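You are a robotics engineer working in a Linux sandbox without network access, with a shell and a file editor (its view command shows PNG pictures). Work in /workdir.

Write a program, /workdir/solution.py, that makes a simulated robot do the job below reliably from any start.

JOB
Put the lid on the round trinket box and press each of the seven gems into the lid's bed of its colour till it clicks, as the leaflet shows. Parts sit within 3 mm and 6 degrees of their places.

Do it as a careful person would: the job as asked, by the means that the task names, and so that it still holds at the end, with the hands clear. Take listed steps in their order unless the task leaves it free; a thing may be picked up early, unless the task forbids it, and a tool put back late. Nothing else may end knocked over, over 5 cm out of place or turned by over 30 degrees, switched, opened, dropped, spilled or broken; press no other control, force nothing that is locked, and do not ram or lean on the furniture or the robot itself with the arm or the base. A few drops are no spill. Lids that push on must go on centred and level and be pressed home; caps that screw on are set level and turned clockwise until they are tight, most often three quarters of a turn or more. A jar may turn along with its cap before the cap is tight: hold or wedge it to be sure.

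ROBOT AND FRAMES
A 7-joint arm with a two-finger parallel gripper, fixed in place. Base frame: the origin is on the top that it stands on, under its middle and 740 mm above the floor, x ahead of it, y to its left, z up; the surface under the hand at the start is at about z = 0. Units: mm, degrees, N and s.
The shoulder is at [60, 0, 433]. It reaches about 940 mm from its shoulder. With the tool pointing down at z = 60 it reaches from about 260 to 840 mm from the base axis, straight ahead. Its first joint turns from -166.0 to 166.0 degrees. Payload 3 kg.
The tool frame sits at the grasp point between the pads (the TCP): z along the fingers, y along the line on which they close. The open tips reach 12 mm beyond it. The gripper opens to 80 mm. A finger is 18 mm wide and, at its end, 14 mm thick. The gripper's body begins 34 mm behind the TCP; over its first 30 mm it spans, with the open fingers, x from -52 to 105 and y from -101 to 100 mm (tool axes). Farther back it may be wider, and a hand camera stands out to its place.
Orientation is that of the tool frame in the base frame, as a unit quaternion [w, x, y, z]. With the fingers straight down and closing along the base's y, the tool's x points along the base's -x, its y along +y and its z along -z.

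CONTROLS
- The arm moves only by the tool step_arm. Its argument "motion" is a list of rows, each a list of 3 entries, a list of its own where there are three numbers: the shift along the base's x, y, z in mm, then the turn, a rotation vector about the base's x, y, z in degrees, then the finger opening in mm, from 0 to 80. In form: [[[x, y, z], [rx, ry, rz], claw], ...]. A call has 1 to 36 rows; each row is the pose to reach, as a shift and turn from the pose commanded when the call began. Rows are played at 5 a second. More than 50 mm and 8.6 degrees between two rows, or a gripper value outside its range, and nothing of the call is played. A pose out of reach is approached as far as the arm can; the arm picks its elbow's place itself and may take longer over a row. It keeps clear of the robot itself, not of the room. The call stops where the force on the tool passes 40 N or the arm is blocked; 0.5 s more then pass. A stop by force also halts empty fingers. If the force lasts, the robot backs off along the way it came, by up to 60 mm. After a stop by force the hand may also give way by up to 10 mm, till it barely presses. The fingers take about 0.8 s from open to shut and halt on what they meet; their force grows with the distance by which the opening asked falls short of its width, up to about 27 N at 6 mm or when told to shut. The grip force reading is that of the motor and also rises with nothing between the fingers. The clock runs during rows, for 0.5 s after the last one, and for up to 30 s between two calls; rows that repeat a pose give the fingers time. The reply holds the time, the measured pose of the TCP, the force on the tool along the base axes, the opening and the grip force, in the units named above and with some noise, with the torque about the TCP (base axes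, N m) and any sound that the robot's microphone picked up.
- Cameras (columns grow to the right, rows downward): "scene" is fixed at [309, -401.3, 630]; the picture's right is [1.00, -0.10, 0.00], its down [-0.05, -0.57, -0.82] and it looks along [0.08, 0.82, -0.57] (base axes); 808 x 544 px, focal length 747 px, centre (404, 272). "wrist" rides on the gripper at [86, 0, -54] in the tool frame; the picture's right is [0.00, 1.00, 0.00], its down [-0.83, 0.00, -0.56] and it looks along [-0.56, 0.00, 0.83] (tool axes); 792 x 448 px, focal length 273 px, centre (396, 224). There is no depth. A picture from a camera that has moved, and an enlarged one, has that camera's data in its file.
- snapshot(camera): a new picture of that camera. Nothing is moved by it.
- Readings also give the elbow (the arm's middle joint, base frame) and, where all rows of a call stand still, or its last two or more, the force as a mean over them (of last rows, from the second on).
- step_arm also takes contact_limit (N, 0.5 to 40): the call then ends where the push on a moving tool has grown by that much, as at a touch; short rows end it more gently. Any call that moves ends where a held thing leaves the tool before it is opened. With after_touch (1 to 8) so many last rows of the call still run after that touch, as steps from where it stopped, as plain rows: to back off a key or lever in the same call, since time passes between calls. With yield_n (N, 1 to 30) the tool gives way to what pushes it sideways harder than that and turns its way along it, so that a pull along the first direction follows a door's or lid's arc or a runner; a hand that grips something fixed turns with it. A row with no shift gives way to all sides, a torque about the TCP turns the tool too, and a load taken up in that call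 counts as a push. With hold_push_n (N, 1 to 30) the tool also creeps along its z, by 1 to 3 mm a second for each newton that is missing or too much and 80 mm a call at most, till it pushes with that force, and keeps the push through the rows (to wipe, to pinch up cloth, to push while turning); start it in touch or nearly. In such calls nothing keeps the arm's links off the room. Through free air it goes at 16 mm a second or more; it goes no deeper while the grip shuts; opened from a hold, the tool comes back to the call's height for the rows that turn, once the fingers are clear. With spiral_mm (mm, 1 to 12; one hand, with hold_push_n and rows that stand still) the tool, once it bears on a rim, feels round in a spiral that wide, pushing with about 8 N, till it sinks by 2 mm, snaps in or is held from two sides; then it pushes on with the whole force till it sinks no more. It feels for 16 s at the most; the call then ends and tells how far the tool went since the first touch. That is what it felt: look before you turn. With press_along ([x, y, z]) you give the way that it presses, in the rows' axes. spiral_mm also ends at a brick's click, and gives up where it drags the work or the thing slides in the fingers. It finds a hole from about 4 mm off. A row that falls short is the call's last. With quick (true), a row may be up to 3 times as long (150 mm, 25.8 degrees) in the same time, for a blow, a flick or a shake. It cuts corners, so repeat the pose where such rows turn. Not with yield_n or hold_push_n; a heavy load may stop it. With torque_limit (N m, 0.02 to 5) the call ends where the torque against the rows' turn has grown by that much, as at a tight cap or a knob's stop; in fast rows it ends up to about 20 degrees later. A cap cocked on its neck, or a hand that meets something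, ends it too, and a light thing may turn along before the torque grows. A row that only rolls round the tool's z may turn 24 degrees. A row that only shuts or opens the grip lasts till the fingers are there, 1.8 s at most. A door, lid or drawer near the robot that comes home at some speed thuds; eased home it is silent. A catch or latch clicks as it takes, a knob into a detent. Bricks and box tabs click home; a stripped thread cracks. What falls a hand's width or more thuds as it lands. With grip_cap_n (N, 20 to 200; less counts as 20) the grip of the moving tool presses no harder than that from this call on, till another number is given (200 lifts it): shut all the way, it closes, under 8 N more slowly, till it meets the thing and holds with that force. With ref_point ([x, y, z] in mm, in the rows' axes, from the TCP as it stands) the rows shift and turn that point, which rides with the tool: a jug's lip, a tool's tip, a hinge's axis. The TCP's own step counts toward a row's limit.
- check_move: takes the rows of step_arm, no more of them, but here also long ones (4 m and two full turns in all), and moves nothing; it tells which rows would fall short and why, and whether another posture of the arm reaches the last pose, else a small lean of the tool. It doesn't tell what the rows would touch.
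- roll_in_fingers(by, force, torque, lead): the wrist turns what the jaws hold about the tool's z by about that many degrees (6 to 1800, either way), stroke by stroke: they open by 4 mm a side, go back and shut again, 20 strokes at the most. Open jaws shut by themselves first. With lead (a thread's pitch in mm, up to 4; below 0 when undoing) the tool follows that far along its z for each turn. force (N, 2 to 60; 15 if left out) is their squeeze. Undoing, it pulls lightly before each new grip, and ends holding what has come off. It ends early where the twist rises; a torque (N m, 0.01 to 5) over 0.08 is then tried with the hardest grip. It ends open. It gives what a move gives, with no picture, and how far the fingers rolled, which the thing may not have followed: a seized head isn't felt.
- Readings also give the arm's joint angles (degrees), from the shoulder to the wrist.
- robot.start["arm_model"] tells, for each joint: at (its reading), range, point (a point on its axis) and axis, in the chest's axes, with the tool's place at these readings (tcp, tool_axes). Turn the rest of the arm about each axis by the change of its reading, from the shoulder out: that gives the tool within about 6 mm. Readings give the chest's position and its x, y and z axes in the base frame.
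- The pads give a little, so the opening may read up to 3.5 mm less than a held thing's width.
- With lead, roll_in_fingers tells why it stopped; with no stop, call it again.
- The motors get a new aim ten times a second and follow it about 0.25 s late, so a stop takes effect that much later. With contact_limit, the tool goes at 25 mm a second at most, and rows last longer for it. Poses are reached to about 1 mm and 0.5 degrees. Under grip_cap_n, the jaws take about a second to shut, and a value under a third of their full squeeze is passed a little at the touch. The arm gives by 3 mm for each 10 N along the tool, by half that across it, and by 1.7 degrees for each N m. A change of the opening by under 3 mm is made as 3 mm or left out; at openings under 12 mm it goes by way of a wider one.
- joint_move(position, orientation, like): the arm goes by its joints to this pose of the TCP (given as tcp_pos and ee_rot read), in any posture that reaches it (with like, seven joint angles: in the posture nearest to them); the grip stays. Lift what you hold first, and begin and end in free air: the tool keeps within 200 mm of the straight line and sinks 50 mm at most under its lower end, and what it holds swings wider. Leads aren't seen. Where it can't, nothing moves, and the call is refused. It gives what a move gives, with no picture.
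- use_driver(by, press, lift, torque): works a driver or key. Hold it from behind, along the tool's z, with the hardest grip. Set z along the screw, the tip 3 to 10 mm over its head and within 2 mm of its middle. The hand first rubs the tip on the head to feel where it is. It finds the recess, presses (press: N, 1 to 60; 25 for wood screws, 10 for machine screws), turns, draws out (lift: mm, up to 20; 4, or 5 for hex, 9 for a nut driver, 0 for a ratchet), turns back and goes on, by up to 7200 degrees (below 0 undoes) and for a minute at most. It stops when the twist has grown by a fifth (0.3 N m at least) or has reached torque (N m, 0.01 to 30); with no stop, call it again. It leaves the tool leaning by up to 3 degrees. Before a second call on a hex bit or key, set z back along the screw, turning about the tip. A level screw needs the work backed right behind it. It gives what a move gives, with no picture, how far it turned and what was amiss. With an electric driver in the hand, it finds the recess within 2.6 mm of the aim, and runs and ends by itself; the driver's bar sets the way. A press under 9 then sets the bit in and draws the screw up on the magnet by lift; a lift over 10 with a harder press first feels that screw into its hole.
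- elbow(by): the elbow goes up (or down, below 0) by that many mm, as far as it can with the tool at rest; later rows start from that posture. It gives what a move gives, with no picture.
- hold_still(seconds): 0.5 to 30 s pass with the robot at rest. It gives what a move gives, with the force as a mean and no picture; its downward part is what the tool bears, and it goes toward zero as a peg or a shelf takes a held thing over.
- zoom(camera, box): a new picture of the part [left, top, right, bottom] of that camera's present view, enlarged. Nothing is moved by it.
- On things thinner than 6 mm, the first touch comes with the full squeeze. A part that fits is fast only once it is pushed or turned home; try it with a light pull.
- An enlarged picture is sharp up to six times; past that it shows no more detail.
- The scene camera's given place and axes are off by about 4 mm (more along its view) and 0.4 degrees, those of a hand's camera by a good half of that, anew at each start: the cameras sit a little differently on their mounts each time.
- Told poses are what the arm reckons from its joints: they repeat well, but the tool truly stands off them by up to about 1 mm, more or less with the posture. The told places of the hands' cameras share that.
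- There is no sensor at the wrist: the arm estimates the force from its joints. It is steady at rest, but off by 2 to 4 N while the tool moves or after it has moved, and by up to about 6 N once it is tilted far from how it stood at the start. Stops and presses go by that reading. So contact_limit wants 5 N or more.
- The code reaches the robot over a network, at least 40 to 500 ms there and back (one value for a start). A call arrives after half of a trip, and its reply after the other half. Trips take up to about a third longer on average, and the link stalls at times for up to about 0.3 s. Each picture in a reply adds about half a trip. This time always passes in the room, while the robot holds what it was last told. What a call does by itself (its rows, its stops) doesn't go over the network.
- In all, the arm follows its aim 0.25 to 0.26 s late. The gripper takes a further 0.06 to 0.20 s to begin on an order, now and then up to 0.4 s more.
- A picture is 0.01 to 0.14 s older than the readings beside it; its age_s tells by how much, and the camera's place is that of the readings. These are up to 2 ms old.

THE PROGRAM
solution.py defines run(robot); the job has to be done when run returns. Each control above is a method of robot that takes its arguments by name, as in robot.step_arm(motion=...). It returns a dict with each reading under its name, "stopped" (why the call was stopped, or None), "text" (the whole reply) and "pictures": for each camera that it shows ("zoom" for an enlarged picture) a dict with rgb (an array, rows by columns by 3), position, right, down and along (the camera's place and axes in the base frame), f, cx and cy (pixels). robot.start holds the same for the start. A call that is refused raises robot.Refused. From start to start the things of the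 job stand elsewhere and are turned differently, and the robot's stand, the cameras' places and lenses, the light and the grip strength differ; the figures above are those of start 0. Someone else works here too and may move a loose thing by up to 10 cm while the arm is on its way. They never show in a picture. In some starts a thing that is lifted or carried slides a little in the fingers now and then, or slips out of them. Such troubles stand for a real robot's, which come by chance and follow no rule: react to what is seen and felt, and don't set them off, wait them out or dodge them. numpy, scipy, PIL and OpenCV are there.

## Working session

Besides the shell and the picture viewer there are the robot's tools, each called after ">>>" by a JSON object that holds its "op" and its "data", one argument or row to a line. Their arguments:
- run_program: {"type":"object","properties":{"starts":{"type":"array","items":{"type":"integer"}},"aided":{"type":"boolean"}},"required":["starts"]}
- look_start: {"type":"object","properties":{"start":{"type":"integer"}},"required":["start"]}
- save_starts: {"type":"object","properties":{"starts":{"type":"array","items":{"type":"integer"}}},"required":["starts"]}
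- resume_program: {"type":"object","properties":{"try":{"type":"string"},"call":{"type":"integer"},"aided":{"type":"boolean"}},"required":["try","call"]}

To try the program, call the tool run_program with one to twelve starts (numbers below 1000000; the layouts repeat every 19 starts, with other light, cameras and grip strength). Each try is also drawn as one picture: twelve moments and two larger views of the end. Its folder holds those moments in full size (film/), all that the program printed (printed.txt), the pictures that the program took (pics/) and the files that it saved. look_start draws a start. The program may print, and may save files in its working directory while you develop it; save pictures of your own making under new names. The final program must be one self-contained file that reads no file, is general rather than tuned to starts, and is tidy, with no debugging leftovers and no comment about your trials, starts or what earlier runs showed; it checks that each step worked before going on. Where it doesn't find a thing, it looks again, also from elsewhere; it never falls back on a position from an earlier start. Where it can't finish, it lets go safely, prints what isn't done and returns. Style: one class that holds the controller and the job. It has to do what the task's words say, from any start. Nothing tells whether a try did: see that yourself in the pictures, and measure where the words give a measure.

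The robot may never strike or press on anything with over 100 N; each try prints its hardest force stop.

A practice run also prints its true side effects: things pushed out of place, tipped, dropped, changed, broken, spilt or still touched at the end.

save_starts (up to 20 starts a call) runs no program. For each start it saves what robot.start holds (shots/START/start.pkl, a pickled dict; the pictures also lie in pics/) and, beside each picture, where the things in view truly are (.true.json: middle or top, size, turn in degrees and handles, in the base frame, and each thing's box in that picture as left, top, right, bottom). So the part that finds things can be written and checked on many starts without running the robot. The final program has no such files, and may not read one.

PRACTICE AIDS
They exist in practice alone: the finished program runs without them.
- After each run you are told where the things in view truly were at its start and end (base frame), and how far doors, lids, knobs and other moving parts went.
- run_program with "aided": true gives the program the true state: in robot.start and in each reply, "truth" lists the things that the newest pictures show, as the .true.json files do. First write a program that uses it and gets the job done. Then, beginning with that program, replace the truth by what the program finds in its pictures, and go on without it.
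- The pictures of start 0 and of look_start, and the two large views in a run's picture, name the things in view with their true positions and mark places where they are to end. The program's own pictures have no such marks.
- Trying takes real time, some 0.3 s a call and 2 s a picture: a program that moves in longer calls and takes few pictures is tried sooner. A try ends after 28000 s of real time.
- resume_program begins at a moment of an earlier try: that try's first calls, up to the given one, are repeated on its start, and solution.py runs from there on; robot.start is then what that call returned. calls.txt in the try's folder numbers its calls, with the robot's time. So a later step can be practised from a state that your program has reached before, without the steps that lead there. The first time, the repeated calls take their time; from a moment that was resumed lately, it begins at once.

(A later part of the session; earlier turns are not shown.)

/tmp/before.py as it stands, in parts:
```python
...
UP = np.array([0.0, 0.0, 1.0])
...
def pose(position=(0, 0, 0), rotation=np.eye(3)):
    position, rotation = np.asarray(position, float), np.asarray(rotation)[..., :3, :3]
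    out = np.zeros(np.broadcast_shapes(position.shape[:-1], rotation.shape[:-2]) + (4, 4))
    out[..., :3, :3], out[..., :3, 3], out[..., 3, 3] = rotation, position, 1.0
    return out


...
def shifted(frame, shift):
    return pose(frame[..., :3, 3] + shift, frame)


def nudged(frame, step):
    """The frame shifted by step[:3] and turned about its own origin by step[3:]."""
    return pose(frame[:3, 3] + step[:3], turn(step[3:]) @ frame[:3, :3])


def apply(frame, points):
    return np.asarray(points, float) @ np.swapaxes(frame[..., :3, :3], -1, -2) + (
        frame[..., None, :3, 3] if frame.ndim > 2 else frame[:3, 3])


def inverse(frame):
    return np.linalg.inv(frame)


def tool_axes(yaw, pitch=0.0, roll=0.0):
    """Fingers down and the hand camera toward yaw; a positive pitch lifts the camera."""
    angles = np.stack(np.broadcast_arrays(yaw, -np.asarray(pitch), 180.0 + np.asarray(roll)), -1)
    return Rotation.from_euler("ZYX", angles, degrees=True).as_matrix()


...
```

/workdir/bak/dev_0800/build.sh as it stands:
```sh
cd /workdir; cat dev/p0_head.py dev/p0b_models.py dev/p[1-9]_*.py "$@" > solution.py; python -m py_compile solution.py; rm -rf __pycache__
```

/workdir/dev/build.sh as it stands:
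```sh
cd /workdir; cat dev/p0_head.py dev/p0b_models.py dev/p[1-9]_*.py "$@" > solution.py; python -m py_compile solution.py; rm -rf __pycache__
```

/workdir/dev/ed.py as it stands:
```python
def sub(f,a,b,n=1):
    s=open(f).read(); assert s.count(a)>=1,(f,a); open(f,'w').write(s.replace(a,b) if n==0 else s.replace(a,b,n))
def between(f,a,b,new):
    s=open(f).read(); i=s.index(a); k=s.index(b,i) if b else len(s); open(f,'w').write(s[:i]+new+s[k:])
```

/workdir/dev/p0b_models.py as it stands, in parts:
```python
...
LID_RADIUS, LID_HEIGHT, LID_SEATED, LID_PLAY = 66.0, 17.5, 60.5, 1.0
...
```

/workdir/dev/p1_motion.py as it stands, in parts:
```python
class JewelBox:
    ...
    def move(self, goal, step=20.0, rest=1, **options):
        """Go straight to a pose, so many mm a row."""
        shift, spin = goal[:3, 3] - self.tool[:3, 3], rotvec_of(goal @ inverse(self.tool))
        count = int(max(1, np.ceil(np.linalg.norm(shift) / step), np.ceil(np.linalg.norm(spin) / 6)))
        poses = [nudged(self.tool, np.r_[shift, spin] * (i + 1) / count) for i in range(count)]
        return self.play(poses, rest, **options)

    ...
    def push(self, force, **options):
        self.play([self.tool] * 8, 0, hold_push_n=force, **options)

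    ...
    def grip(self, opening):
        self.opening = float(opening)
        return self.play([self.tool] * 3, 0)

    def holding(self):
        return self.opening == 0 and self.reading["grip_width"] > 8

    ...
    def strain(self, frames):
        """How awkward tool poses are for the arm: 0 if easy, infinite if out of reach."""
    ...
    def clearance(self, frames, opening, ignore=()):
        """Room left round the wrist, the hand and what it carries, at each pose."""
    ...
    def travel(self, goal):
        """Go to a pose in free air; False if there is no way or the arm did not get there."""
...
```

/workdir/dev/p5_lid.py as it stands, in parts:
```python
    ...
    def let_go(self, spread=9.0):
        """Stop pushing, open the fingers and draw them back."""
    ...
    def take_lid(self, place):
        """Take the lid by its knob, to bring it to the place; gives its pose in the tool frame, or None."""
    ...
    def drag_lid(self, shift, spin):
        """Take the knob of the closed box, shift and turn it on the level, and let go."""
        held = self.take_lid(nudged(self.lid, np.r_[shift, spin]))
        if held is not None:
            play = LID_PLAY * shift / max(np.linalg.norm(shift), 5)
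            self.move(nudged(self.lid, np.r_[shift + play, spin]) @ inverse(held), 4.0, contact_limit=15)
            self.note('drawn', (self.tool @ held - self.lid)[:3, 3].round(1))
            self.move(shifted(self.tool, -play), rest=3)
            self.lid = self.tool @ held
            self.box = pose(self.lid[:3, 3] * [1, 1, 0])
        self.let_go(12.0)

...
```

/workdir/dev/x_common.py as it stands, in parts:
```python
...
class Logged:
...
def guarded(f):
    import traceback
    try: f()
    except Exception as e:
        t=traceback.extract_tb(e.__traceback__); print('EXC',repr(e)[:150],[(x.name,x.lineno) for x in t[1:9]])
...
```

```bash
cd /workdir; grep -E "^(16[3-7]|33[2-6]|34[6-9]|350|36[0-4]) " runs/033_start114/log.txt | sed 's/pol.*w /w /' | cut -c1-260;  grep -E "^(17[0-4]|41[89]|42[0-2]|43[3-6]) " runs/033_start0/log.txt | sed 's/pol.*w /w /' | cut -c1-260
```

```text
163 zoom
164 326.0 step_arm {'motion': (9, [0.0, 0.0, -24.0], [-0.0, -0.0, -0.0], 40.0), 'contact_limit': 7} -> [365.4, 351.1, 76.7] w 40.6 F [-0.5, 0.4, 1.8]   
165 327.7 step_arm {'motion': (3, [0.0, 0.0, 0.0], [-0.0, 0.0, -0.0], 0.0)} -> [364.8, 351.5, 76.8] w 26.9 F [-2.5, 1.0, 1.8]   
166 330.4 step_arm {'motion': (10, [-3.0, -36.0, 0.0], [-0.0, -0.0, 0.0], 0.0), 'contact_limit': 15} -> [362.9, 317.7, 76.9] w 26.9 F [2.2, 4.7, 0.9]   
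167 332.0 step_arm {'motion': (4, [0.0, 1.0, 0.0], [0.0, -0.0, -0.0], 0.0)} -> [362.7, 317.6, 76.8] w 26.9 F [0.3, 3.5, 2.1]   
332 zoom
333 673.2 step_arm {'motion': (10, [1.0, -0.0, -24.0], [-0.0, 0.0, 0.0], 40.0), 'contact_limit': 7} -> [365.1, 316.0, 76.5] w 39.8 F [0.5, -1.4, 3.5]   
334 674.9 step_arm {'motion': (3, [0.0, 0.0, 0.0], [0.0, 0.0, 0.0], 0.0)} -> [365.1, 316.1, 76.5] w 26.9 F [-0.7, 0.0, 3.5]   
335 676.6 step_arm {'motion': (10, [1.0, 35.0, 0.0], [-0.0, 0.0, -1.0], 0.0), 'contact_limit': 15} -> [365.0, 327.4, 76.8] w 5: the force on the tool changed by as much a  
336 678.1 step_arm {'motion': (4, [-0.0, -1.0, 0.0], [-0.0, 0.0, -0.0], 0.0)} -> [365.0, 327.3, 76.8] w 26.9 F [-1.8, 3.3, 2.1]   
346 zoom
347 699.9 step_arm {'motion': (10, [0.0, -0.0, -25.0], [0.0, 0.0, 0.0], 40.0), 'contact_limit': 7} -> [364.3, 328.0, 76.3] w 39.8 F [-1.0, 0.6, 0.3]   
348 701.6 step_arm {'motion': (3, [0.0, 0.0, 0.0], [0.0, 0.0, 0.0], 0.0)} -> [364.2, 328.3, 76.5] w 26.9 F [-0.4, 1.5, 0.8]   
349 703.0 step_arm {'motion': (7, [0.0, 24.0, 0.0], [0.0, -0.0, -1.0], 0.0), 'contact_limit': 15} -> [364.2, 331.7, 76.8] w 3: the force on the tool changed by as much a  
350 704.5 step_arm {'motion': (4, [-0.0, -1.0, 0.0], [0.0, -0.0, 0.0], 0.0)} -> [364.4, 331.6, 76.8] w 26.9 F [-2.8, 5.2, 1.7]   
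360 zoom
361 728.1 step_arm {'motion': (9, [0.0, -0.0, -23.0], [-0.0, 0.0, -0.0], 40.0), 'contact_limit': 7} -> [365.0, 331.3, 76.8] w 40.2 F [-0.1, 0.0, 2.3]   
362 729.8 step_arm {'motion': (3, [0.0, 0.0, 0.0], [-0.0, -0.0, -0.0], 0.0)} -> [364.7, 331.5, 76.8] w 26.9 F [-0.1, -1.2, 3.6]   
363 731.9 step_arm {'motion': (7, [-0.0, 20.0, 0.0], [0.0, -0.0, -0.0], 0.0), 'contact_limit': 15} -> [364.9, 349.7, 76.9] w 26.9 F [-1.0, -7.3, 5.4]   
364 733.4 step_arm {'motion': (4, [0.0, -1.0, 0.0], [0.0, 0.0, 0.0], 0.0)} -> [364.9, 349.8, 76.9] w 26.9 F [-0.7, -4.0, 3.7]   
170 zoom
171 315.9 step_arm {'motion': (9, [-0.0, -0.0, -24.0], [-0.0, -0.0, 0.0], 40.0), 'contact_limit': 7} -> [363.3, 349.6, 76.4] w 40.3 F [-1.5, -1.4, 1.7]   
172 317.3 step_arm {'motion': (3, [0.0, 0.0, 0.0], [-0.0, -0.0, 0.0], 0.0)} -> [363.5, 349.6, 76.5] w 27.7 F [0.8, -2.0, 2.3]   
173 319.9 step_arm {'motion': (10, [-3.0, -36.0, 0.0], [0.0, -0.0, 0.0], 0.0), 'contact_limit': 15} -> [358.7, 315.8, 76.6] w 27.6 F [-4.2, 4.9, 0.2]   
174 321.2 step_arm {'motion': (4, [0.0, 1.0, 0.0], [0.0, 0.0, 0.0], 0.0)} -> [358.7, 315.8, 76.6] w 27.4 F [-6.0, 3.3, 2.0]   
418 zoom
419 801.5 step_arm {'motion': (9, [0.0, 0.0, -24.0], [0.0, 0.0, 0.0], 40.0), 'contact_limit': 7} -> [358.4, 314.9, 77.0] w 40.1 F [-3.4, -1.3, 0.3]   
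420 803.1 step_arm {'motion': (3, [0.0, 0.0, 0.0], [-0.0, 0.0, 0.0], 0.0)} -> [358.2, 314.9, 77.0] w 27.0 F [-3.2, -1.2, 1.3]   
421 805.6 step_arm {'motion': (10, [5.0, 35.0, 0.0], [0.0, -0.0, -1.0], 0.0), 'contact_limit': 15} -> [362.4, 344.3, 76.6] w 10: the force on the tool changed by as much   
422 807.0 step_arm {'motion': (4, [-0.0, -1.0, 0.0], [0.0, 0.0, -0.0], 0.0)} -> [362.4, 343.9, 76.6] w 27.0 F [0.9, 3.6, -1.4]   
433 829.5 step_arm {'motion': (9, [0.0, 0.0, -24.0], [-0.0, -0.0, 1.0], 40.0), 'contact_limit': 7} -> [361.7, 344.3, 76.4] w 39.9 F [-2.9, -1.7, 0.6]   
434 830.9 step_arm {'motion': (3, [0.0, 0.0, 0.0], [0.0, -0.0, -0.0], 0.0)} -> [361.9, 344.4, 76.5] w 27.0 F [-1.8, -1.5, 0.2]   
435 832.1 step_arm {'motion': (3, [1.0, 7.0, 0.0], [-0.0, -0.0, 0.0], 0.0), 'contact_limit': 15} -> [362.8, 348.4, 76.5] w 27.0 F [-3.6, -9.1, 3.6]   
436 833.5 step_arm {'motion': (4, [-0.0, -1.0, 0.0], [0.0, 0.0, -0.0], 0.0)} -> [362.8, 348.5, 76.5] w 27.0 F [-1.1, -8.4, 1.6]   
```

```bash
cd /workdir; sed -i 's/4.0, contact_limit=15)/4.0, contact_limit=30)/' dev/p5_lid.py; cat > dev/x_gap.py <<'E'

# practice only: drops carried gems into the gap between box and leaflet
def run(robot):
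    rng=np.random.default_rng(int(abs(robot.start['pictures']['scene']['rgb'].astype(int).sum()))%100000)
    left=[3]
    orig=JewelBox.seat_gem
    def seat(j,colour,held):
        if left[0]>0 and rng.random()<0.55 and j.box_home is None or left[0]==3 and colour=='green':
            left[0]-=1
            B=apply(inverse(j.leaflet),j.box[:3,3])
            p=apply(j.leaflet,[B[0]+rng.uniform(-60,60),rng.uniform(B[1]+80,-10),0])
            c=pose(p+UP*100,tool_axes(np.arange(0,360,15.)))
            cost=j.strain(c)+np.maximum(3-j.clearance(c,30),0)
            if j.travel(c[cost.argmin()]):
                j.grip(26); j.note('#### DROPPED',p.round()); j.move(shifted(j.tool,UP*5)); j.grip(0)
                return False
        return orig(j,colour,held)
    JewelBox.seat_gem=seat
    j=JewelBox(Logged(robot,2500)); guarded(j.run)
E
sh dev/build.sh dev/x_common.py dev/x_gap.py
```

```text
(no output)
```

>>> {"op": "run_program", "data": {
  "starts": [4,6,10,13,15,18],
  "aided": true
}}

```text
start 4: the program ran to its end; ended at 648 s after 320 calls; force stops 0; side effects: none; picture: runs/034_start4/film.png
truly, at the start (base frame, mm): round trinket box middle [178.0, -487.0, 25.0], turned -96.0 degrees; trinket box lid middle [144.0, -290.0, 26.0], turned -77.0 degrees; red teardrop gem middle [248.0, -632.0, 8.0], turned -157.0 degrees; orange teardrop gem middle [99.0, -782.0, 11.0], turned -111.0 degrees; yellow teardrop gem middle [105.0, -719.0, 14.0], turned 88.0 degrees; green teardrop gem middle [206.0, -645.0, 14.0], turned 90.0 degrees; blue teardrop gem middle [165.0, -760.0, 14.0], turned -116.0 degrees; purple teardrop gem middle [148.0, -601.0, 8.0], turned -155.0 degrees; round pink gem middle [94.0, -649.0, 14.0],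 turned 110.0 degrees; gem board middle [150.0, -695.0, 3.0], turned -90.0 degrees; lid board middle [144.0, -290.0, 3.0], turned -77.0 degrees; jewelled box leaflet middle [432.0, -524.0, 133.0], turned -79.0 degrees
truly, at the end (base frame, mm): round trinket box middle [177.0, -487.0, 25.0], turned -96.0 degrees; trinket box lid middle [178.0, -487.0, 63.0], turned -90.0 degrees; red teardrop gem middle [220.0, -487.0, 64.0], turned -89.0 degrees; orange teardrop gem middle [201.0, -524.0, 64.0], turned -90.0 degrees; yellow teardrop gem middle [155.0, -524.0, 64.0], turned -89.0 degrees; green teardrop gem middle [136.0, -487.0, 64.0], turned -89.0 degrees; blue teardrop gem middle [155.0, -450.0, 64.0], turned -89.0 degrees; purple teardrop gem middle [201.0, -450.0, 64.0], turned -89.0 degrees; round pink gem middle [178.0, -487.0, 86.0], turned 112.0 degrees; jewelled box leaflet middle [432.0, -524.0, 133.0], turned -79.0 degrees; gem board middle [151.0, -695.0, 3.0], turned -90.0 degrees; lid board middle [144.0, -290.0, 3.0], turned -77.0 degrees
The lid is on and all seven gems are in their beds.

start 6: the program ran to its end; ended at 605 s after 332 calls; force stops 0; side effects: none; picture: runs/034_start6/film.png
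truly, at the start (base frame, mm): round trinket box middle [505.0, 90.0, 25.0], turned 0.0 degrees; trinket box lid middle [303.0, 105.0, 26.0], turned -9.0 degrees; red teardrop gem middle [741.0, 9.0, 14.0], turned 51.0 degrees; orange teardrop gem middle [644.0, 100.0, 14.0], turned 60.0 degrees; yellow teardrop gem middle [767.0, 96.0, 14.0], turned -75.0 degrees; green teardrop gem middle [656.0, 196.0, 12.0], turned 158.0 degrees; blue teardrop gem middle [760.0, 143.0, 14.0], turned -50.0 degrees; purple teardrop gem middle [753.0, 211.0, 6.0], turned -11.0 degrees; round pink gem middle [606.0, 166.0, 10.0], turned -112.0 degrees; lid board middle [303.0, 105.0, 3.0], turned -9.0 degrees; gem board middle [695.0, 100.0, 3.0], turned 0.0 degrees; jewelled box leaflet middle [461.0, 347.0, 133.0], turned -2.0 degrees
truly, at the end (base frame, mm): round trinket box middle [505.0, 88.0, 25.0], turned 1.0 degrees; trinket box lid middle [505.0, 89.0, 63.0], turned -1.0 degrees; red teardrop gem middle [506.0, 131.0, 64.0], turned 0.0 degrees; orange teardrop gem middle [543.0, 111.0, 64.0], turned -1.0 degrees; yellow teardrop gem middle [542.0, 66.0, 64.0], turned 0.0 degrees; green teardrop gem middle [505.0, 47.0, 64.0], turned 0.0 degrees; blue teardrop gem middle [468.0, 66.0, 64.0], turned 0.0 degrees; purple teardrop gem middle [468.0, 112.0, 64.0], turned -1.0 degrees; round pink gem middle [505.0, 89.0, 86.0], turned 175.0 degrees; gem board middle [695.0, 100.0, 3.0], turned 0.0 degrees; lid board middle [303.0, 105.0, 3.0], turned -9.0 degrees; jewelled box leaflet middle [461.0, 347.0, 133.0], turned -2.0 degrees
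The lid is on and all seven gems are in their beds.

start 10: the program ran to its end; ended at 658 s after 343 calls; force stops 1, the hardest at 40 N; side effects: none; picture: runs/034_start10/film.png
truly, at the start (base frame, mm): round trinket box middle [219.0, -381.0, 25.0], turned -92.0 degrees; trinket box lid middle [208.0, -200.0, 26.0], turned -89.0 degrees; red teardrop gem middle [148.0, -673.0, 14.0], turned -25.0 degrees; orange teardrop gem middle [91.0, -625.0, 9.0], turned -97.0 degrees; yellow teardrop gem middle [151.0, -552.0, 14.0], turned 120.0 degrees; green teardrop gem middle [282.0, -519.0, 14.0], turned 70.0 degrees; blue teardrop gem middle [150.0, -596.0, 14.0], turned 15.0 degrees; purple teardrop gem middle [228.0, -638.0, 14.0], turned -71.0 degrees; round pink gem middle [101.0, -554.0, 10.0], turned 89.0 degrees; jewelled box leaflet middle [442.0, -370.0, 133.0], turned -93.0 degrees; lid board middle [208.0, -200.0, 3.0], turned -89.0 degrees; gem board middle [200.0, -595.0, 3.0], turned -90.0 degrees
truly, at the end (base frame, mm): round trinket box middle [218.0, -382.0, 25.0], turned -93.0 degrees; trinket box lid middle [219.0, -382.0, 63.0], turned -91.0 degrees; red teardrop gem middle [261.0, -383.0, 64.0], turned -91.0 degrees; orange teardrop gem middle [242.0, -420.0, 64.0], turned -91.0 degrees; yellow teardrop gem middle [196.0, -419.0, 64.0], turned -91.0 degrees; green teardrop gem middle [177.0, -382.0, 64.0], turned -91.0 degrees; blue teardrop gem middle [197.0, -345.0, 64.0], turned -90.0 degrees; purple teardrop gem middle [242.0, -345.0, 64.0], turned -91.0 degrees; round pink gem middle [219.0, -382.0, 86.0], turned 84.0 degrees; jewelled box leaflet middle [442.0, -370.0, 133.0], turned -93.0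 degrees; gem board middle [200.0, -595.0, 3.0], turned -90.0 degrees; lid board middle [208.0, -200.0, 3.0], turned -89.0 degrees
The lid is on and all seven gems are in their beds.

start 13: the program ran to its end; ended at 1273 s after 587 calls; force stops 1, the hardest at 40 N; side effects: none; picture: runs/034_start13/film.png
truly, at the start (base frame, mm): round trinket box middle [190.0, -355.0, 25.0], turned -90.0 degrees; trinket box lid middle [205.0, -156.0, 26.0], turned -96.0 degrees; red teardrop gem middle [141.0, -585.0, 14.0], turned 58.0 degrees; orange teardrop gem middle [96.0, -506.0, 8.0], turned -118.0 degrees; yellow teardrop gem middle [262.0, -585.0, 14.0], turned 24.0 degrees; green teardrop gem middle [143.0, -635.0, 11.0], turned 162.0 degrees; blue teardrop gem middle [169.0, -512.0, 14.0], turned 126.0 degrees; purple teardrop gem middle [284.0, -481.0, 14.0], turned -147.0 degrees; round pink gem middle [237.0, -502.0, 14.0], turned -84.0 degrees; gem board middle [200.0, -545.0, 3.0], turned -90.0 degrees; lid board middle [205.0, -156.0, 3.0], turned -96.0 degrees
truly, at the end (base frame, mm): round trinket box middle [188.0, -354.0, 25.0], turned -89.0 degrees; trinket box lid middle [189.0, -355.0, 63.0], turned -91.0 degrees; red teardrop gem middle [231.0, -355.0, 64.0], turned -91.0 degrees; orange teardrop gem middle [211.0, -392.0, 64.0], turned -91.0 degrees; yellow teardrop gem middle [165.0, -392.0, 64.0], turned -91.0 degrees; green teardrop gem middle [146.0, -354.0, 64.0], turned -91.0 degrees; blue teardrop gem middle [166.0, -317.0, 64.0], turned -90.0 degrees; purple teardrop gem middle [212.0, -318.0, 64.0], turned -90.0 degrees; round pink gem middle [189.0, -355.0, 86.0], turned -94.0 degrees;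 gem board middle [200.0, -545.0, 3.0], turned -90.0 degrees; lid board middle [205.0, -156.0, 3.0], turned -96.0 degrees; jewelled box leaflet middle [466.0, -384.0, 133.0], turned -97.0 degrees
The lid is on and all seven gems are in their beds.

start 15: the program ran to its end; ended at 626 s after 324 calls; force stops 0; side effects: none; picture: runs/034_start15/film.png
truly, at the start (base frame, mm): round trinket box middle [90.0, -505.0, 25.0], turned -90.0 degrees; trinket box lid middle [103.0, -285.0, 26.0], turned -109.0 degrees; red teardrop gem middle [41.0, -665.0, 14.0], turned -32.0 degrees; orange teardrop gem middle [57.0, -743.0, 14.0], turned 106.0 degrees; yellow teardrop gem middle [105.0, -713.0, 14.0], turned -102.0 degrees; green teardrop gem middle [197.0, -673.0, 12.0], turned -92.0 degrees; blue teardrop gem middle [187.0, -781.0, 11.0], turned 18.0 degrees; purple teardrop gem middle [186.0, -730.0, 14.0], turned 55.0 degrees; round pink gem middle [86.0, -670.0, 14.0], turned 5.0 degrees; gem board middle [100.0, -695.0, 3.0], turned -90.0 degrees; jewelled box leaflet middle [340.0, -523.0, 133.0], turned -87.0 degrees; lid board middle [103.0, -285.0, 3.0], turned -109.0 degrees
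truly, at the end (base frame, mm): round trinket box middle [88.0, -505.0, 25.0], turned -90.0 degrees; trinket box lid middle [89.0, -505.0, 63.0], turned -90.0 degrees; red teardrop gem middle [131.0, -504.0, 64.0], turned -90.0 degrees; orange teardrop gem middle [112.0, -542.0, 64.0], turned -91.0 degrees; yellow teardrop gem middle [66.0, -542.0, 64.0], turned -89.0 degrees; green teardrop gem middle [46.0, -505.0, 64.0], turned -91.0 degrees; blue teardrop gem middle [66.0, -467.0, 64.0], turned -89.0 degrees; purple teardrop gem middle [111.0, -467.0, 64.0], turned -90.0 degrees; round pink gem middle [89.0, -505.0, 86.0], turned 5.0 degrees; gem board middle [100.0, -695.0, 3.0], turned -90.0 degrees; jewelled box leaflet middle [340.0, -523.0, 133.0], turned -87.0 degrees; lid board middle [103.0, -285.0, 3.0], turned -109.0 degrees
The lid is on and all seven gems are in their beds.

start 18: the program ran to its end; ended at 911 s after 479 calls; force stops 0; side effects: none; picture: runs/034_start18/film.png
truly, at the start (base frame, mm): round trinket box middle [223.0, 491.0, 25.0], turned 45.0 degrees; trinket box lid middle [46.0, 336.0, 26.0], turned 47.0 degrees; red teardrop gem middle [234.0, 611.0, 7.0], turned -18.0 degrees; orange teardrop gem middle [332.0, 583.0, 14.0], turned 128.0 degrees; yellow teardrop gem middle [419.0, 660.0, 14.0], turned -148.0 degrees; green teardrop gem middle [422.0, 601.0, 14.0], turned -141.0 degrees; blue teardrop gem middle [290.0, 612.0, 14.0], turned 179.0 degrees; purple teardrop gem middle [277.0, 716.0, 8.0], turned -150.0 degrees; round pink gem middle [383.0, 679.0, 14.0], turned 131.0 degrees
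truly, at the end (base frame, mm): round trinket box middle [225.0, 491.0, 25.0], turned 46.0 degrees; trinket box lid middle [224.0, 491.0, 63.0], turned 45.0 degrees; red teardrop gem middle [194.0, 521.0, 64.0], turned 45.0 degrees; orange teardrop gem middle [234.0, 534.0, 64.0], turned 44.0 degrees; yellow teardrop gem middle [267.0, 502.0, 64.0], turned 45.0 degrees; green teardrop gem middle [254.0, 462.0, 64.0], turned 45.0 degrees; blue teardrop gem middle [214.0, 449.0, 64.0], turned 45.0 degrees; purple teardrop gem middle [182.0, 481.0, 64.0], turned 45.0 degrees; round pink gem middle [224.0, 491.0, 86.0], turned 129.0 degrees; jewelled box leaflet middle [61.0, 714.0, 133.0], turned 38.0 degrees; gem board middle [349.0, 635.0, 3.0], turned 45.0 degrees; lid board middle [46.0, 336.0, 3.0], turned 47.0 degrees
The lid is on and all seven gems are in their beds.
```

```bash
cd /workdir; for s in 4 6 10 13 15 18; do r=034_start$s; echo "== $r"; grep -E "DROPPED|make_room|drawn|left the|stroke [0-9]|[0-9] None|missed|STOP" runs/$r/notes.txt | sed 's/| F.*w [0-9.]* /|/' | cut -c1-130; done
```

```text
== 034_start4
[198 #99] #### DROPPED [ 298. -491.    0.] | 
[220 #110] == yellow [ 303.9 -483.     8.7] tilt 0 low 1.2 None | 
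[220 #110] make_room [-35.  -1.   0.] False | 
[220 #110] make_room [-31. -16.   0.] False | 
[220 #110] make_room [-32.  14.   0.] False | 
[220 #110] make_room [-22. -27.   0.] False | 
[220 #110] make_room [-23.  26.   0.] False | 
[220 #110] make_room [-60.  -2.   0.] cost 159 room 2.0 width 16.5 sink 0.0 slant 30 roll 0 seats False | 
[245 #116] drawn [-58.   -1.5  -0.3] | 
[620 #304] drawn [56.2  0.6  0. ] | 
== 034_start6
[192 #103] STOP [546.  67.  74.] ['stopped in row 8: it sank and bears again, or is held from two sides; the commanded pose is now
[211 #114] #### DROPPED [535. 206.   0.] | 
[228 #124] == orange [526.9 206.2   8.4] tilt 0 low 0.9 None | 
[228 #124] make_room [ -6. -34.   0.] False | 
[228 #124] make_room [  9. -34.   0.] False | 
[228 #124] make_room [-20. -29.   0.] cost 300 room 2.0 width 25.9 sink 0.0 slant 12 roll 7 seats False | 
[247 #130] drawn [-20.5 -27.5   0. ] | 
[578 #314] drawn [18.9 25.3  0.3] | 
== 034_start10
[185 #98] #### DROPPED [ 308. -373.    0.] | 
[214 #116] == yellow [ 313.6 -381.8    8.5] tilt 0 low 1.0 None | 
[214 #116] make_room [-35.  -0.   0.] False | 
[214 #116] make_room [-32. -15.   0.] False | 
[214 #116] make_room [-32.  15.   0.] False | 
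[214 #116] make_room [-22. -27.   0.] False | 
[214 #116] make_room [-23.  27.   0.] False | 
[214 #116] make_room [-60.  -0.   0.] False | 
[214 #116] make_room [-54. -26.   0.] False | 
[214 #116] make_room [-54.  25.   0.] False | 
[214 #116] make_room [-38. -46.   0.] False | 
[214 #116] make_room [-90.  -0.   0.] cost 192 room 1.7 width 26.4 sink 0.0 slant 30 roll 0 seats False | 
[247 #123] drawn [-89.   -1.2   0.2] | 
[604 #311] STOP [ 196. -382.   76.] ['stopped in row 18: the force on the tool passed its limit at 40 N (the readings are from aft
[604 #311] drawn [62.   0.9 -0.5] |stopped in row 18: the force on the tool passed it 
[630 #325] drawn [25.3 -1.  -0. ] | 
== 034_start13
[84 #42] STOP [ 189. -354.  212.] ['out of reach, approached as far as the arm can: row 6 (row 6: joint 5, 6 at its end (1 is at t
[228 #104] #### DROPPED [ 316. -349.    0.] | thud
[376 #172] STOP [  -6. -518.   40.] ['stopped in row 2: the held thing left the tool; the commanded pose is now the measured one']
[405 #185] STOP [  -8. -521.   17.] ['stopped in row 1: the force on the tool passed its limit at 40 N (the readings are from afte
[486 #221] #### DROPPED [ 314. -315.    0.] | thud
[573 #258] #### DROPPED [ 355. -378.    0.] | thud
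[593 #268] == red [ 348.  -376.5    8. ] tilt 0 low 0.5 None | 
[593 #268] make_room [-35.   5.   0.] cost 102 room 3.9 width 16.5 sink 0.0 slant 10 roll 0 seats False | 
[613 #275] drawn [-34.6   4.6   0.1] | 
[734 #331] STOP [ 232. -397.  107.] ['stopped in row 8: the held thing left the tool; the commanded pose is now the measured one']
[812 #369] STOP [  69. -500.   42.] ['stopped in row 7: the held thing left the tool; the commanded pose is now the measured one']
[904 #412] STOP [ 159. -435.  119.] ['stopped in row 13: the held thing left the tool; the commanded pose is now the measured one'
[977 #447] STOP [  31. -494.   53.] ['stopped in row 17: the held thing left the tool; the commanded pose is now the measured one'
[1142 #523] STOP [ 234. -494.  128.] ['stopped in row 5: the held thing left the tool; the commanded pose is now the measured one'
[1214 #558] drawn [ 9.5 -0.9 -0.2] |stopped in row 5: the force on the tool changed by 
[1245 #572] drawn [24.  -3.9 -0.3] | 
== 034_start15
[199 #104] STOP [  67. -547.   75.] ['stopped in row 8: it sank and bears again, or is held from two sides; the commanded pose is 
[219 #115] #### DROPPED [ 176. -506.    0.] | 
[246 #130] == orange [ 175.  -511.2    8. ] tilt 0 low 0.5 None | 
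[246 #130] make_room [-35.   2.   0.] cost 316 room 1.8 width 27.4 sink 0.0 slant 17 roll 7 seats False | 
[261 #136] drawn [-33.7   2.   -0. ] | 
[601 #309] drawn [30.8 -2.  -0.1] | 
== 034_start18
[330 #177] STOP [188. 525.  78.] ['stopped in row 8: it sank and bears again, or is held from two sides; the commanded pose is now
[439 #235] #### DROPPED [128. 548.   0.] | thud
[568 #299] #### DROPPED [147. 630.   0.] | 
[608 #321] == blue [168.5 569.    8. ] tilt 0 low 0.5 None | 
[608 #321] make_room [ 20. -29.   0.] cost 45 room 1.1 width 16.5 sink 0.0 slant 0 roll 0 seats True | 
[626 #328] drawn [ 17.8 -27.8   0.1] | 
[701 #366] STOP [416. 603. 107.] ['stopped in row 4: the held thing left the tool; the commanded pose is now the measured one'] |s
[735 #382] STOP [419. 533.  45.] ['stopped in row 9: the held thing left the tool; the commanded pose is now the measured one'] |s
[886 #464] drawn [-14.5  26.6  -0.2] | 
```

```bash
cd /workdir; grep -E "^(30[89]|31[0-3]) " runs/034_start10/log.txt | cut -c1-330; grep -A3 -E "^310 " runs/034_start10/log.txt | tail -3 | cut -c1-100; cat > dev/x_t.py <<'E'

def run(robot):
    r=robot.start
    print(r['tcp_pos'],r['force'])
    rows=[[[4.0*(i+1),0,0],[0,0,0],0] for i in range(22)]
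    r=robot.step_arm(motion=rows,contact_limit=30)
    print(r['text'][:1500])
    for t in r.get('truth') or []:
        if 'trinket' in t['name']: print(t)
E
cp dev/x_t.py solution.py
```

```text
308 zoom
309 598.6 step_arm {'motion': (10, [0.0, 0.0, -24.0], [0.0, -0.0, -0.0], 40.0), 'contact_limit': 7} -> [134.3, -382.9, 76.4] pol [-79, 390, -27, 0, 0] q [-86, 30, 1, 150, -28, 0, 4] w 40.0 F [-0.1, -0.2, 2.6]   
310 600.0 step_arm {'motion': (3, [0.0, 0.0, 0.0], [-0.0, 0.0, -0.0], 0.0)} -> [134.1, -382.9, 76.4] pol [-79, 390, -27, 0, 0] q [-86, 30, 0, 150, -28, 0, 4] w 27.0 F [-2.2, -0.4, 2.8]   
311 604.2 step_arm {'motion': (21, [80.0, 1.0, 0.0], [-0.0, 0.0, 1.0], 0.0), 'contact_limit': 30} -> [196.1, -381.9, 75.9] pol [-70, 405, -35, 0, 0] q [-77, 30, 1, 148, -25, 2, 9] w 27.0 F [-2.9, 0.4, 1.6] stopped in row 18: the force on the tool passed its limit at  
312 605.6 step_arm {'motion': (4, [-1.0, -0.0, 0.0], [-0.0, 0.0, -0.0], 0.0)} -> [194.4, -382.0, 75.9] pol [-71, 405, -35, 0, 0] q [-77, 30, 1, 148, -25, 2, 9] w 27.0 F [0.0, -1.4, 3.1]   
313 607.0 step_arm {'motion': (3, [0.0, 0.0, 0.0], [0.0, 0.0, -0.0], 39.0)} -> [194.6, -381.9, 75.6] pol [-71, 405, -35, 0, 0] q [-77, 30, 1, 148, -25, 1, 9] w 38.9 F [0.8, -0.5, 2.8]   
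   TRUTH round trinket box [194.0, -381.0, 25.0] -92.0 0
   TRUTH trinket box lid [195.0, -381.0, 63.0] -90.0 0
   TRUTH red teardrop gem [238.0, -382.0, 64.0] -91.0 0
```

>>> {"op": "resume_program", "data": {
  "try": "034_start10",
  "call": 310,
  "aided": true
}}

```text
start 10: the program ran to its end; ended at 605 s after 1 calls; force stops 0; side effects: jewel lid is still touched; picture: runs/035_start10/film.png
truly, at the start (base frame, mm): round trinket box middle [219.0, -381.0, 25.0], turned -92.0 degrees; trinket box lid middle [208.0, -200.0, 26.0], turned -89.0 degrees; red teardrop gem middle [148.0, -673.0, 14.0], turned -25.0 degrees; orange teardrop gem middle [91.0, -625.0, 9.0], turned -97.0 degrees; yellow teardrop gem middle [151.0, -552.0, 14.0], turned 120.0 degrees; green teardrop gem middle [282.0, -519.0, 14.0], turned 70.0 degrees; blue teardrop gem middle [150.0, -596.0, 14.0], turned 15.0 degrees; purple teardrop gem middle [228.0, -638.0, 14.0], turned -71.0 degrees; round pink gem middle [101.0, -554.0, 10.0], turned 89.0 degrees; jewelled box leaflet middle [442.0, -370.0, 133.0], turned -93.0 degrees; lid board middle [208.0, -200.0, 3.0], turned -89.0 degrees; gem board middle [200.0, -595.0, 3.0], turned -90.0 degrees
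truly, at the end (base frame, mm): round trinket box middle [220.0, -382.0, 25.0], turned -93.0 degrees; trinket box lid middle [221.0, -382.0, 63.0], turned -91.0 degrees; red teardrop gem middle [263.0, -383.0, 64.0], turned -91.0 degrees; orange teardrop gem middle [243.0, -420.0, 64.0], turned -91.0 degrees; yellow teardrop gem middle [197.0, -419.0, 64.0], turned -92.0 degrees; green teardrop gem middle [178.0, -381.0, 64.0], turned -91.0 degrees; blue teardrop gem middle [198.0, -345.0, 64.0], turned -91.0 degrees; purple teardrop gem middle [244.0, -345.0, 64.0], turned -92.0 degrees; round pink gem middle [221.0, -382.0, 86.0], turned 83.0 degrees; lid board middle [208.0, -200.0, 3.0], turned -89.0 degrees; jewelled box leaflet middle [442.0, -370.0, 133.0], turned -93.0 degrees; gem board middle [200.0, -595.0, 3.0], turned -90.0 degrees
[134.1, -382.8, 76.5] [-2.2, -0.4, 2.8]
time_s: 605.0
tcp_pos: [221.5, -383.0, 75.7]
ee_rot: [-0.001, 0.506, 0.862, 0.002]
force: [-2.6, 0.7, 4.3]
ft_torque: [-0.17, 0.09, -0.11]
grip_width: 27.0
grasp_force: 29.7
joint angles: [-74.6, 30.8, 2.6, 146.4, -23.4, 3.3, 11.8]
elbow: [125.0, -222.9, 662.0]
joints allow a turn about the tool's z of: [180.0, -260.0]
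chest position: [-0.0, 0.1, 432.9]
chest axes: [[1.0, 0.0, 0.0], [0.0, 1.0, 0.0], [0.0, 0.0, 1.0]]
{'name': 'round trinket box', 'centre': [220.0, -382.0, 25.0], 'size': [132.0, 132.0, 50.0], 'yaw': -93.0, 'tilt': 0, 'foot_top_z': [0.0, 50.0]}
{'name': 'trinket box lid', 'centre': [221.0, -382.0, 63.0], 'size': [132.0, 130.0, 39.0], 'yaw': -91.0, 'tilt': 0, 'foot_top_z': [43.0, 82.0]}
```

```bash
cd /workdir; cat > dev/x_t.py <<'E'

def run(robot):
    r=robot.start
    x0=r['tcp_pos'][0]; z0=r['tcp_pos'][2]; y0=r['tcp_pos'][1]
    for lift in (0,2,0,2,-1):
        r=robot.step_arm(motion=[[[0,y0-r['tcp_pos'][1],z0+lift-r['tcp_pos'][2]],[0,0,0],0]]*3)
        out=[]
        for k in range(8):
            goal=x0+(80 if k%2==0 else 0); d=goal-r['tcp_pos'][0]; n=max(1,int(abs(d)/4))
            dz=z0+lift-r['tcp_pos'][2]
            r=robot.step_arm(motion=[[[d*(i+1)/n,0,dz],[0,0,0],0] for i in range(n)],contact_limit=12)
            out.append(('S%d'%(r['tcp_pos'][0]-x0) if r['stopped'] else 'ok',round(r['force'][0]),round(r['force'][2])))
        print(lift,out,r['grip_width'],[(t['centre'],t['yaw'],t['tilt']) for t in r.get('truth') or [] if 'trinket' in t['name']])
E
cp dev/x_t.py solution.py
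```

```text
(no output)
```

>>> {"op": "resume_program", "data": {
  "try": "034_start10",
  "call": 310,
  "aided": true
}}

```text
start 10: the program ran to its end; ended at 699 s after 45 calls; force stops 0; side effects: jewel lid is still touched; picture: runs/036_start10/film.png
truly, at the start (base frame, mm): round trinket box middle [219.0, -381.0, 25.0], turned -92.0 degrees; trinket box lid middle [208.0, -200.0, 26.0], turned -89.0 degrees; red teardrop gem middle [148.0, -673.0, 14.0], turned -25.0 degrees; orange teardrop gem middle [91.0, -625.0, 9.0], turned -97.0 degrees; yellow teardrop gem middle [151.0, -552.0, 14.0], turned 120.0 degrees; green teardrop gem middle [282.0, -519.0, 14.0], turned 70.0 degrees; blue teardrop gem middle [150.0, -596.0, 14.0], turned 15.0 degrees; purple teardrop gem middle [228.0, -638.0, 14.0], turned -71.0 degrees; round pink gem middle [101.0, -554.0, 10.0], turned 89.0 degrees; jewelled box leaflet middle [442.0, -370.0, 133.0], turned -93.0 degrees; lid board middle [208.0, -200.0, 3.0], turned -89.0 degrees; gem board middle [200.0, -595.0, 3.0], turned -90.0 degrees
truly, at the end (base frame, mm): round trinket box middle [136.0, -382.0, 25.0], turned -93.0 degrees; trinket box lid middle [135.0, -382.0, 63.0], turned -91.0 degrees; red teardrop gem middle [177.0, -383.0, 64.0], turned -91.0 degrees; orange teardrop gem middle [157.0, -419.0, 64.0], turned -91.0 degrees; yellow teardrop gem middle [111.0, -418.0, 64.0], turned -92.0 degrees; green teardrop gem middle [92.0, -381.0, 64.0], turned -91.0 degrees; blue teardrop gem middle [113.0, -344.0, 64.0], turned -91.0 degrees; purple teardrop gem middle [158.0, -345.0, 64.0], turned -92.0 degrees; round pink gem middle [135.0, -382.0, 86.0], turned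 83.0 degrees; lid board middle [208.0, -200.0, 3.0], turned -89.0 degrees; gem board middle [200.0, -595.0, 3.0], turned -90.0 degrees; jewelled box leaflet middle [442.0, -370.0, 133.0], turned -93.0 degrees
0 [('S1', 3, 2), ('ok', 5, 2), ('S4', 4, 2), ('ok', 8, 2), ('S4', 2, 2), ('ok', 4, 2), ('S54', 2, 5), ('ok', 6, 1)] 27.0 [([135.0, -382.0, 25.0], -92.0, 0), ([134.0, -382.0, 63.0], -91.0, 1)]
2 [('ok', -5, -1), ('ok', 6, -1), ('S76', 0, -2), ('ok', 5, -1), ('S19', 3, -3), ('ok', 7, -1), ('S43', 3, -2), ('ok', 6, -1)] 27.0 [([135.0, -382.0, 25.0], -93.0, 0), ([134.0, -382.0, 66.0], -91.0, 0)]
0 [('S14', 2, -1), ('ok', 7, -1), ('S35', 2, -1), ('ok', 6, 0), ('S14', 3, -2), ('ok', 6, -2), ('S47', 4, -2), ('ok', 6, -2)] 27.0 [([135.0, -382.0, 25.0], -93.0, 0), ([134.0, -382.0, 64.0], -91.0, 1)]
2 [('S5', 4, -1), ('ok', 6, 0), ('S64', 4, -2), ('ok', 5, 0), ('ok', -6, -1), ('ok', 5, -1), ('S68', 3, -1), ('ok', 7, 0)] 27.0 [([135.0, -382.0, 25.0], -93.0, 0), ([134.0, -382.0, 66.0], -91.0, 0)]
-1 [('S4', -1, 5), ('ok', 6, 2), ('S4', 5, 1), ('ok', 7, 5), ('S4', -1, 6), ('ok', 6, 4), ('S5', 1, -2), ('ok', 8, 6)] 27.0 [([136.0, -382.0, 25.0], -92.0, 0), ([135.0, -382.0, 63.0], -91.0, 0)]
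```

```bash
cd /workdir; cat > /tmp/e.py <<'E'
import sys; sys.path.insert(0,'/workdir/dev')
from ed import *
p1,p5,p6,p7=['/workdir/dev/'+n for n in('p1_motion.py','p5_lid.py','p6_gems.py','p7_job.py')]
between(p5,"    def drag_lid(self","    def draw_box",'''    def drag_lid(self, shift, spin):
        """Take the knob of the closed box, ease the lid off the rim, shift and turn it, and press it home again."""
        held = self.take_lid(nudged(self.lid, np.r_[shift, spin]))
        if held is not None:
            slack = 2 * UP + LID_PLAY * shift / max(np.linalg.norm(shift), 5)
            goal = nudged(self.lid, np.r_[shift + slack, spin]) @ inverse(held)
            self.move(shifted(self.tool, 2 * UP))
            for _ in range(3):
                if not self.holding() or self.move(goal, 4.0, contact_limit=22):
                    break
            self.note('drawn', (self.tool @ held - self.lid)[:3, 3].round(1))
            self.move(shifted(self.tool, -slack))
            if self.holding():
                self.push(12)
            self.lid = self.tool @ held
            self.box = pose(self.lid[:3, 3] * [1, 1, 0])
        self.let_go(12.0)

''')
E
python /tmp/e.py; sed -n '/def find_gem/,/def settled/p' dev/p6_gems.py; cat dev/x_cfg.py
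```

```text
    def find_gem(self, colour, near):
        """Look for a gem where it was last known to be, then ever further afield; at last go by an unsure sighting."""
        places = [near, self.row[:3, 3], self.box[:3, 3]] + list(apply(self.row, [
            (-20, -180, 0), (-250, -200, 0), (140, -10, 0), (140, -180, 0), (-360, -10, 0), (-90, 50, 0)]))
        for place in places + places[:3]:
            if colour not in self.gems:
                self.survey(place * [1, 1, 0], 160)
        if colour not in self.gems and colour in self.guesses:
            self.gems[colour] = self.guesses[colour]
        return colour in self.gems

    def settled(self, colour):
DROPS=dict(lid=2,gem=6,lid_zone=(20,125),gem_zone=(0,75),p_lid=1,p_gem=0.6,limit=1700)
```

```bash
cd /workdir; echo "DROPS=dict(lid=0,gem=5,lid_zone=(20,125),gem_zone=(0,85),p_lid=1,p_gem=0.6,limit=2500)" > dev/x_cfg.py; sh dev/build.sh dev/x_common.py dev/x_cfg.py dev/x_drop.py
```

```text
(no output)
```

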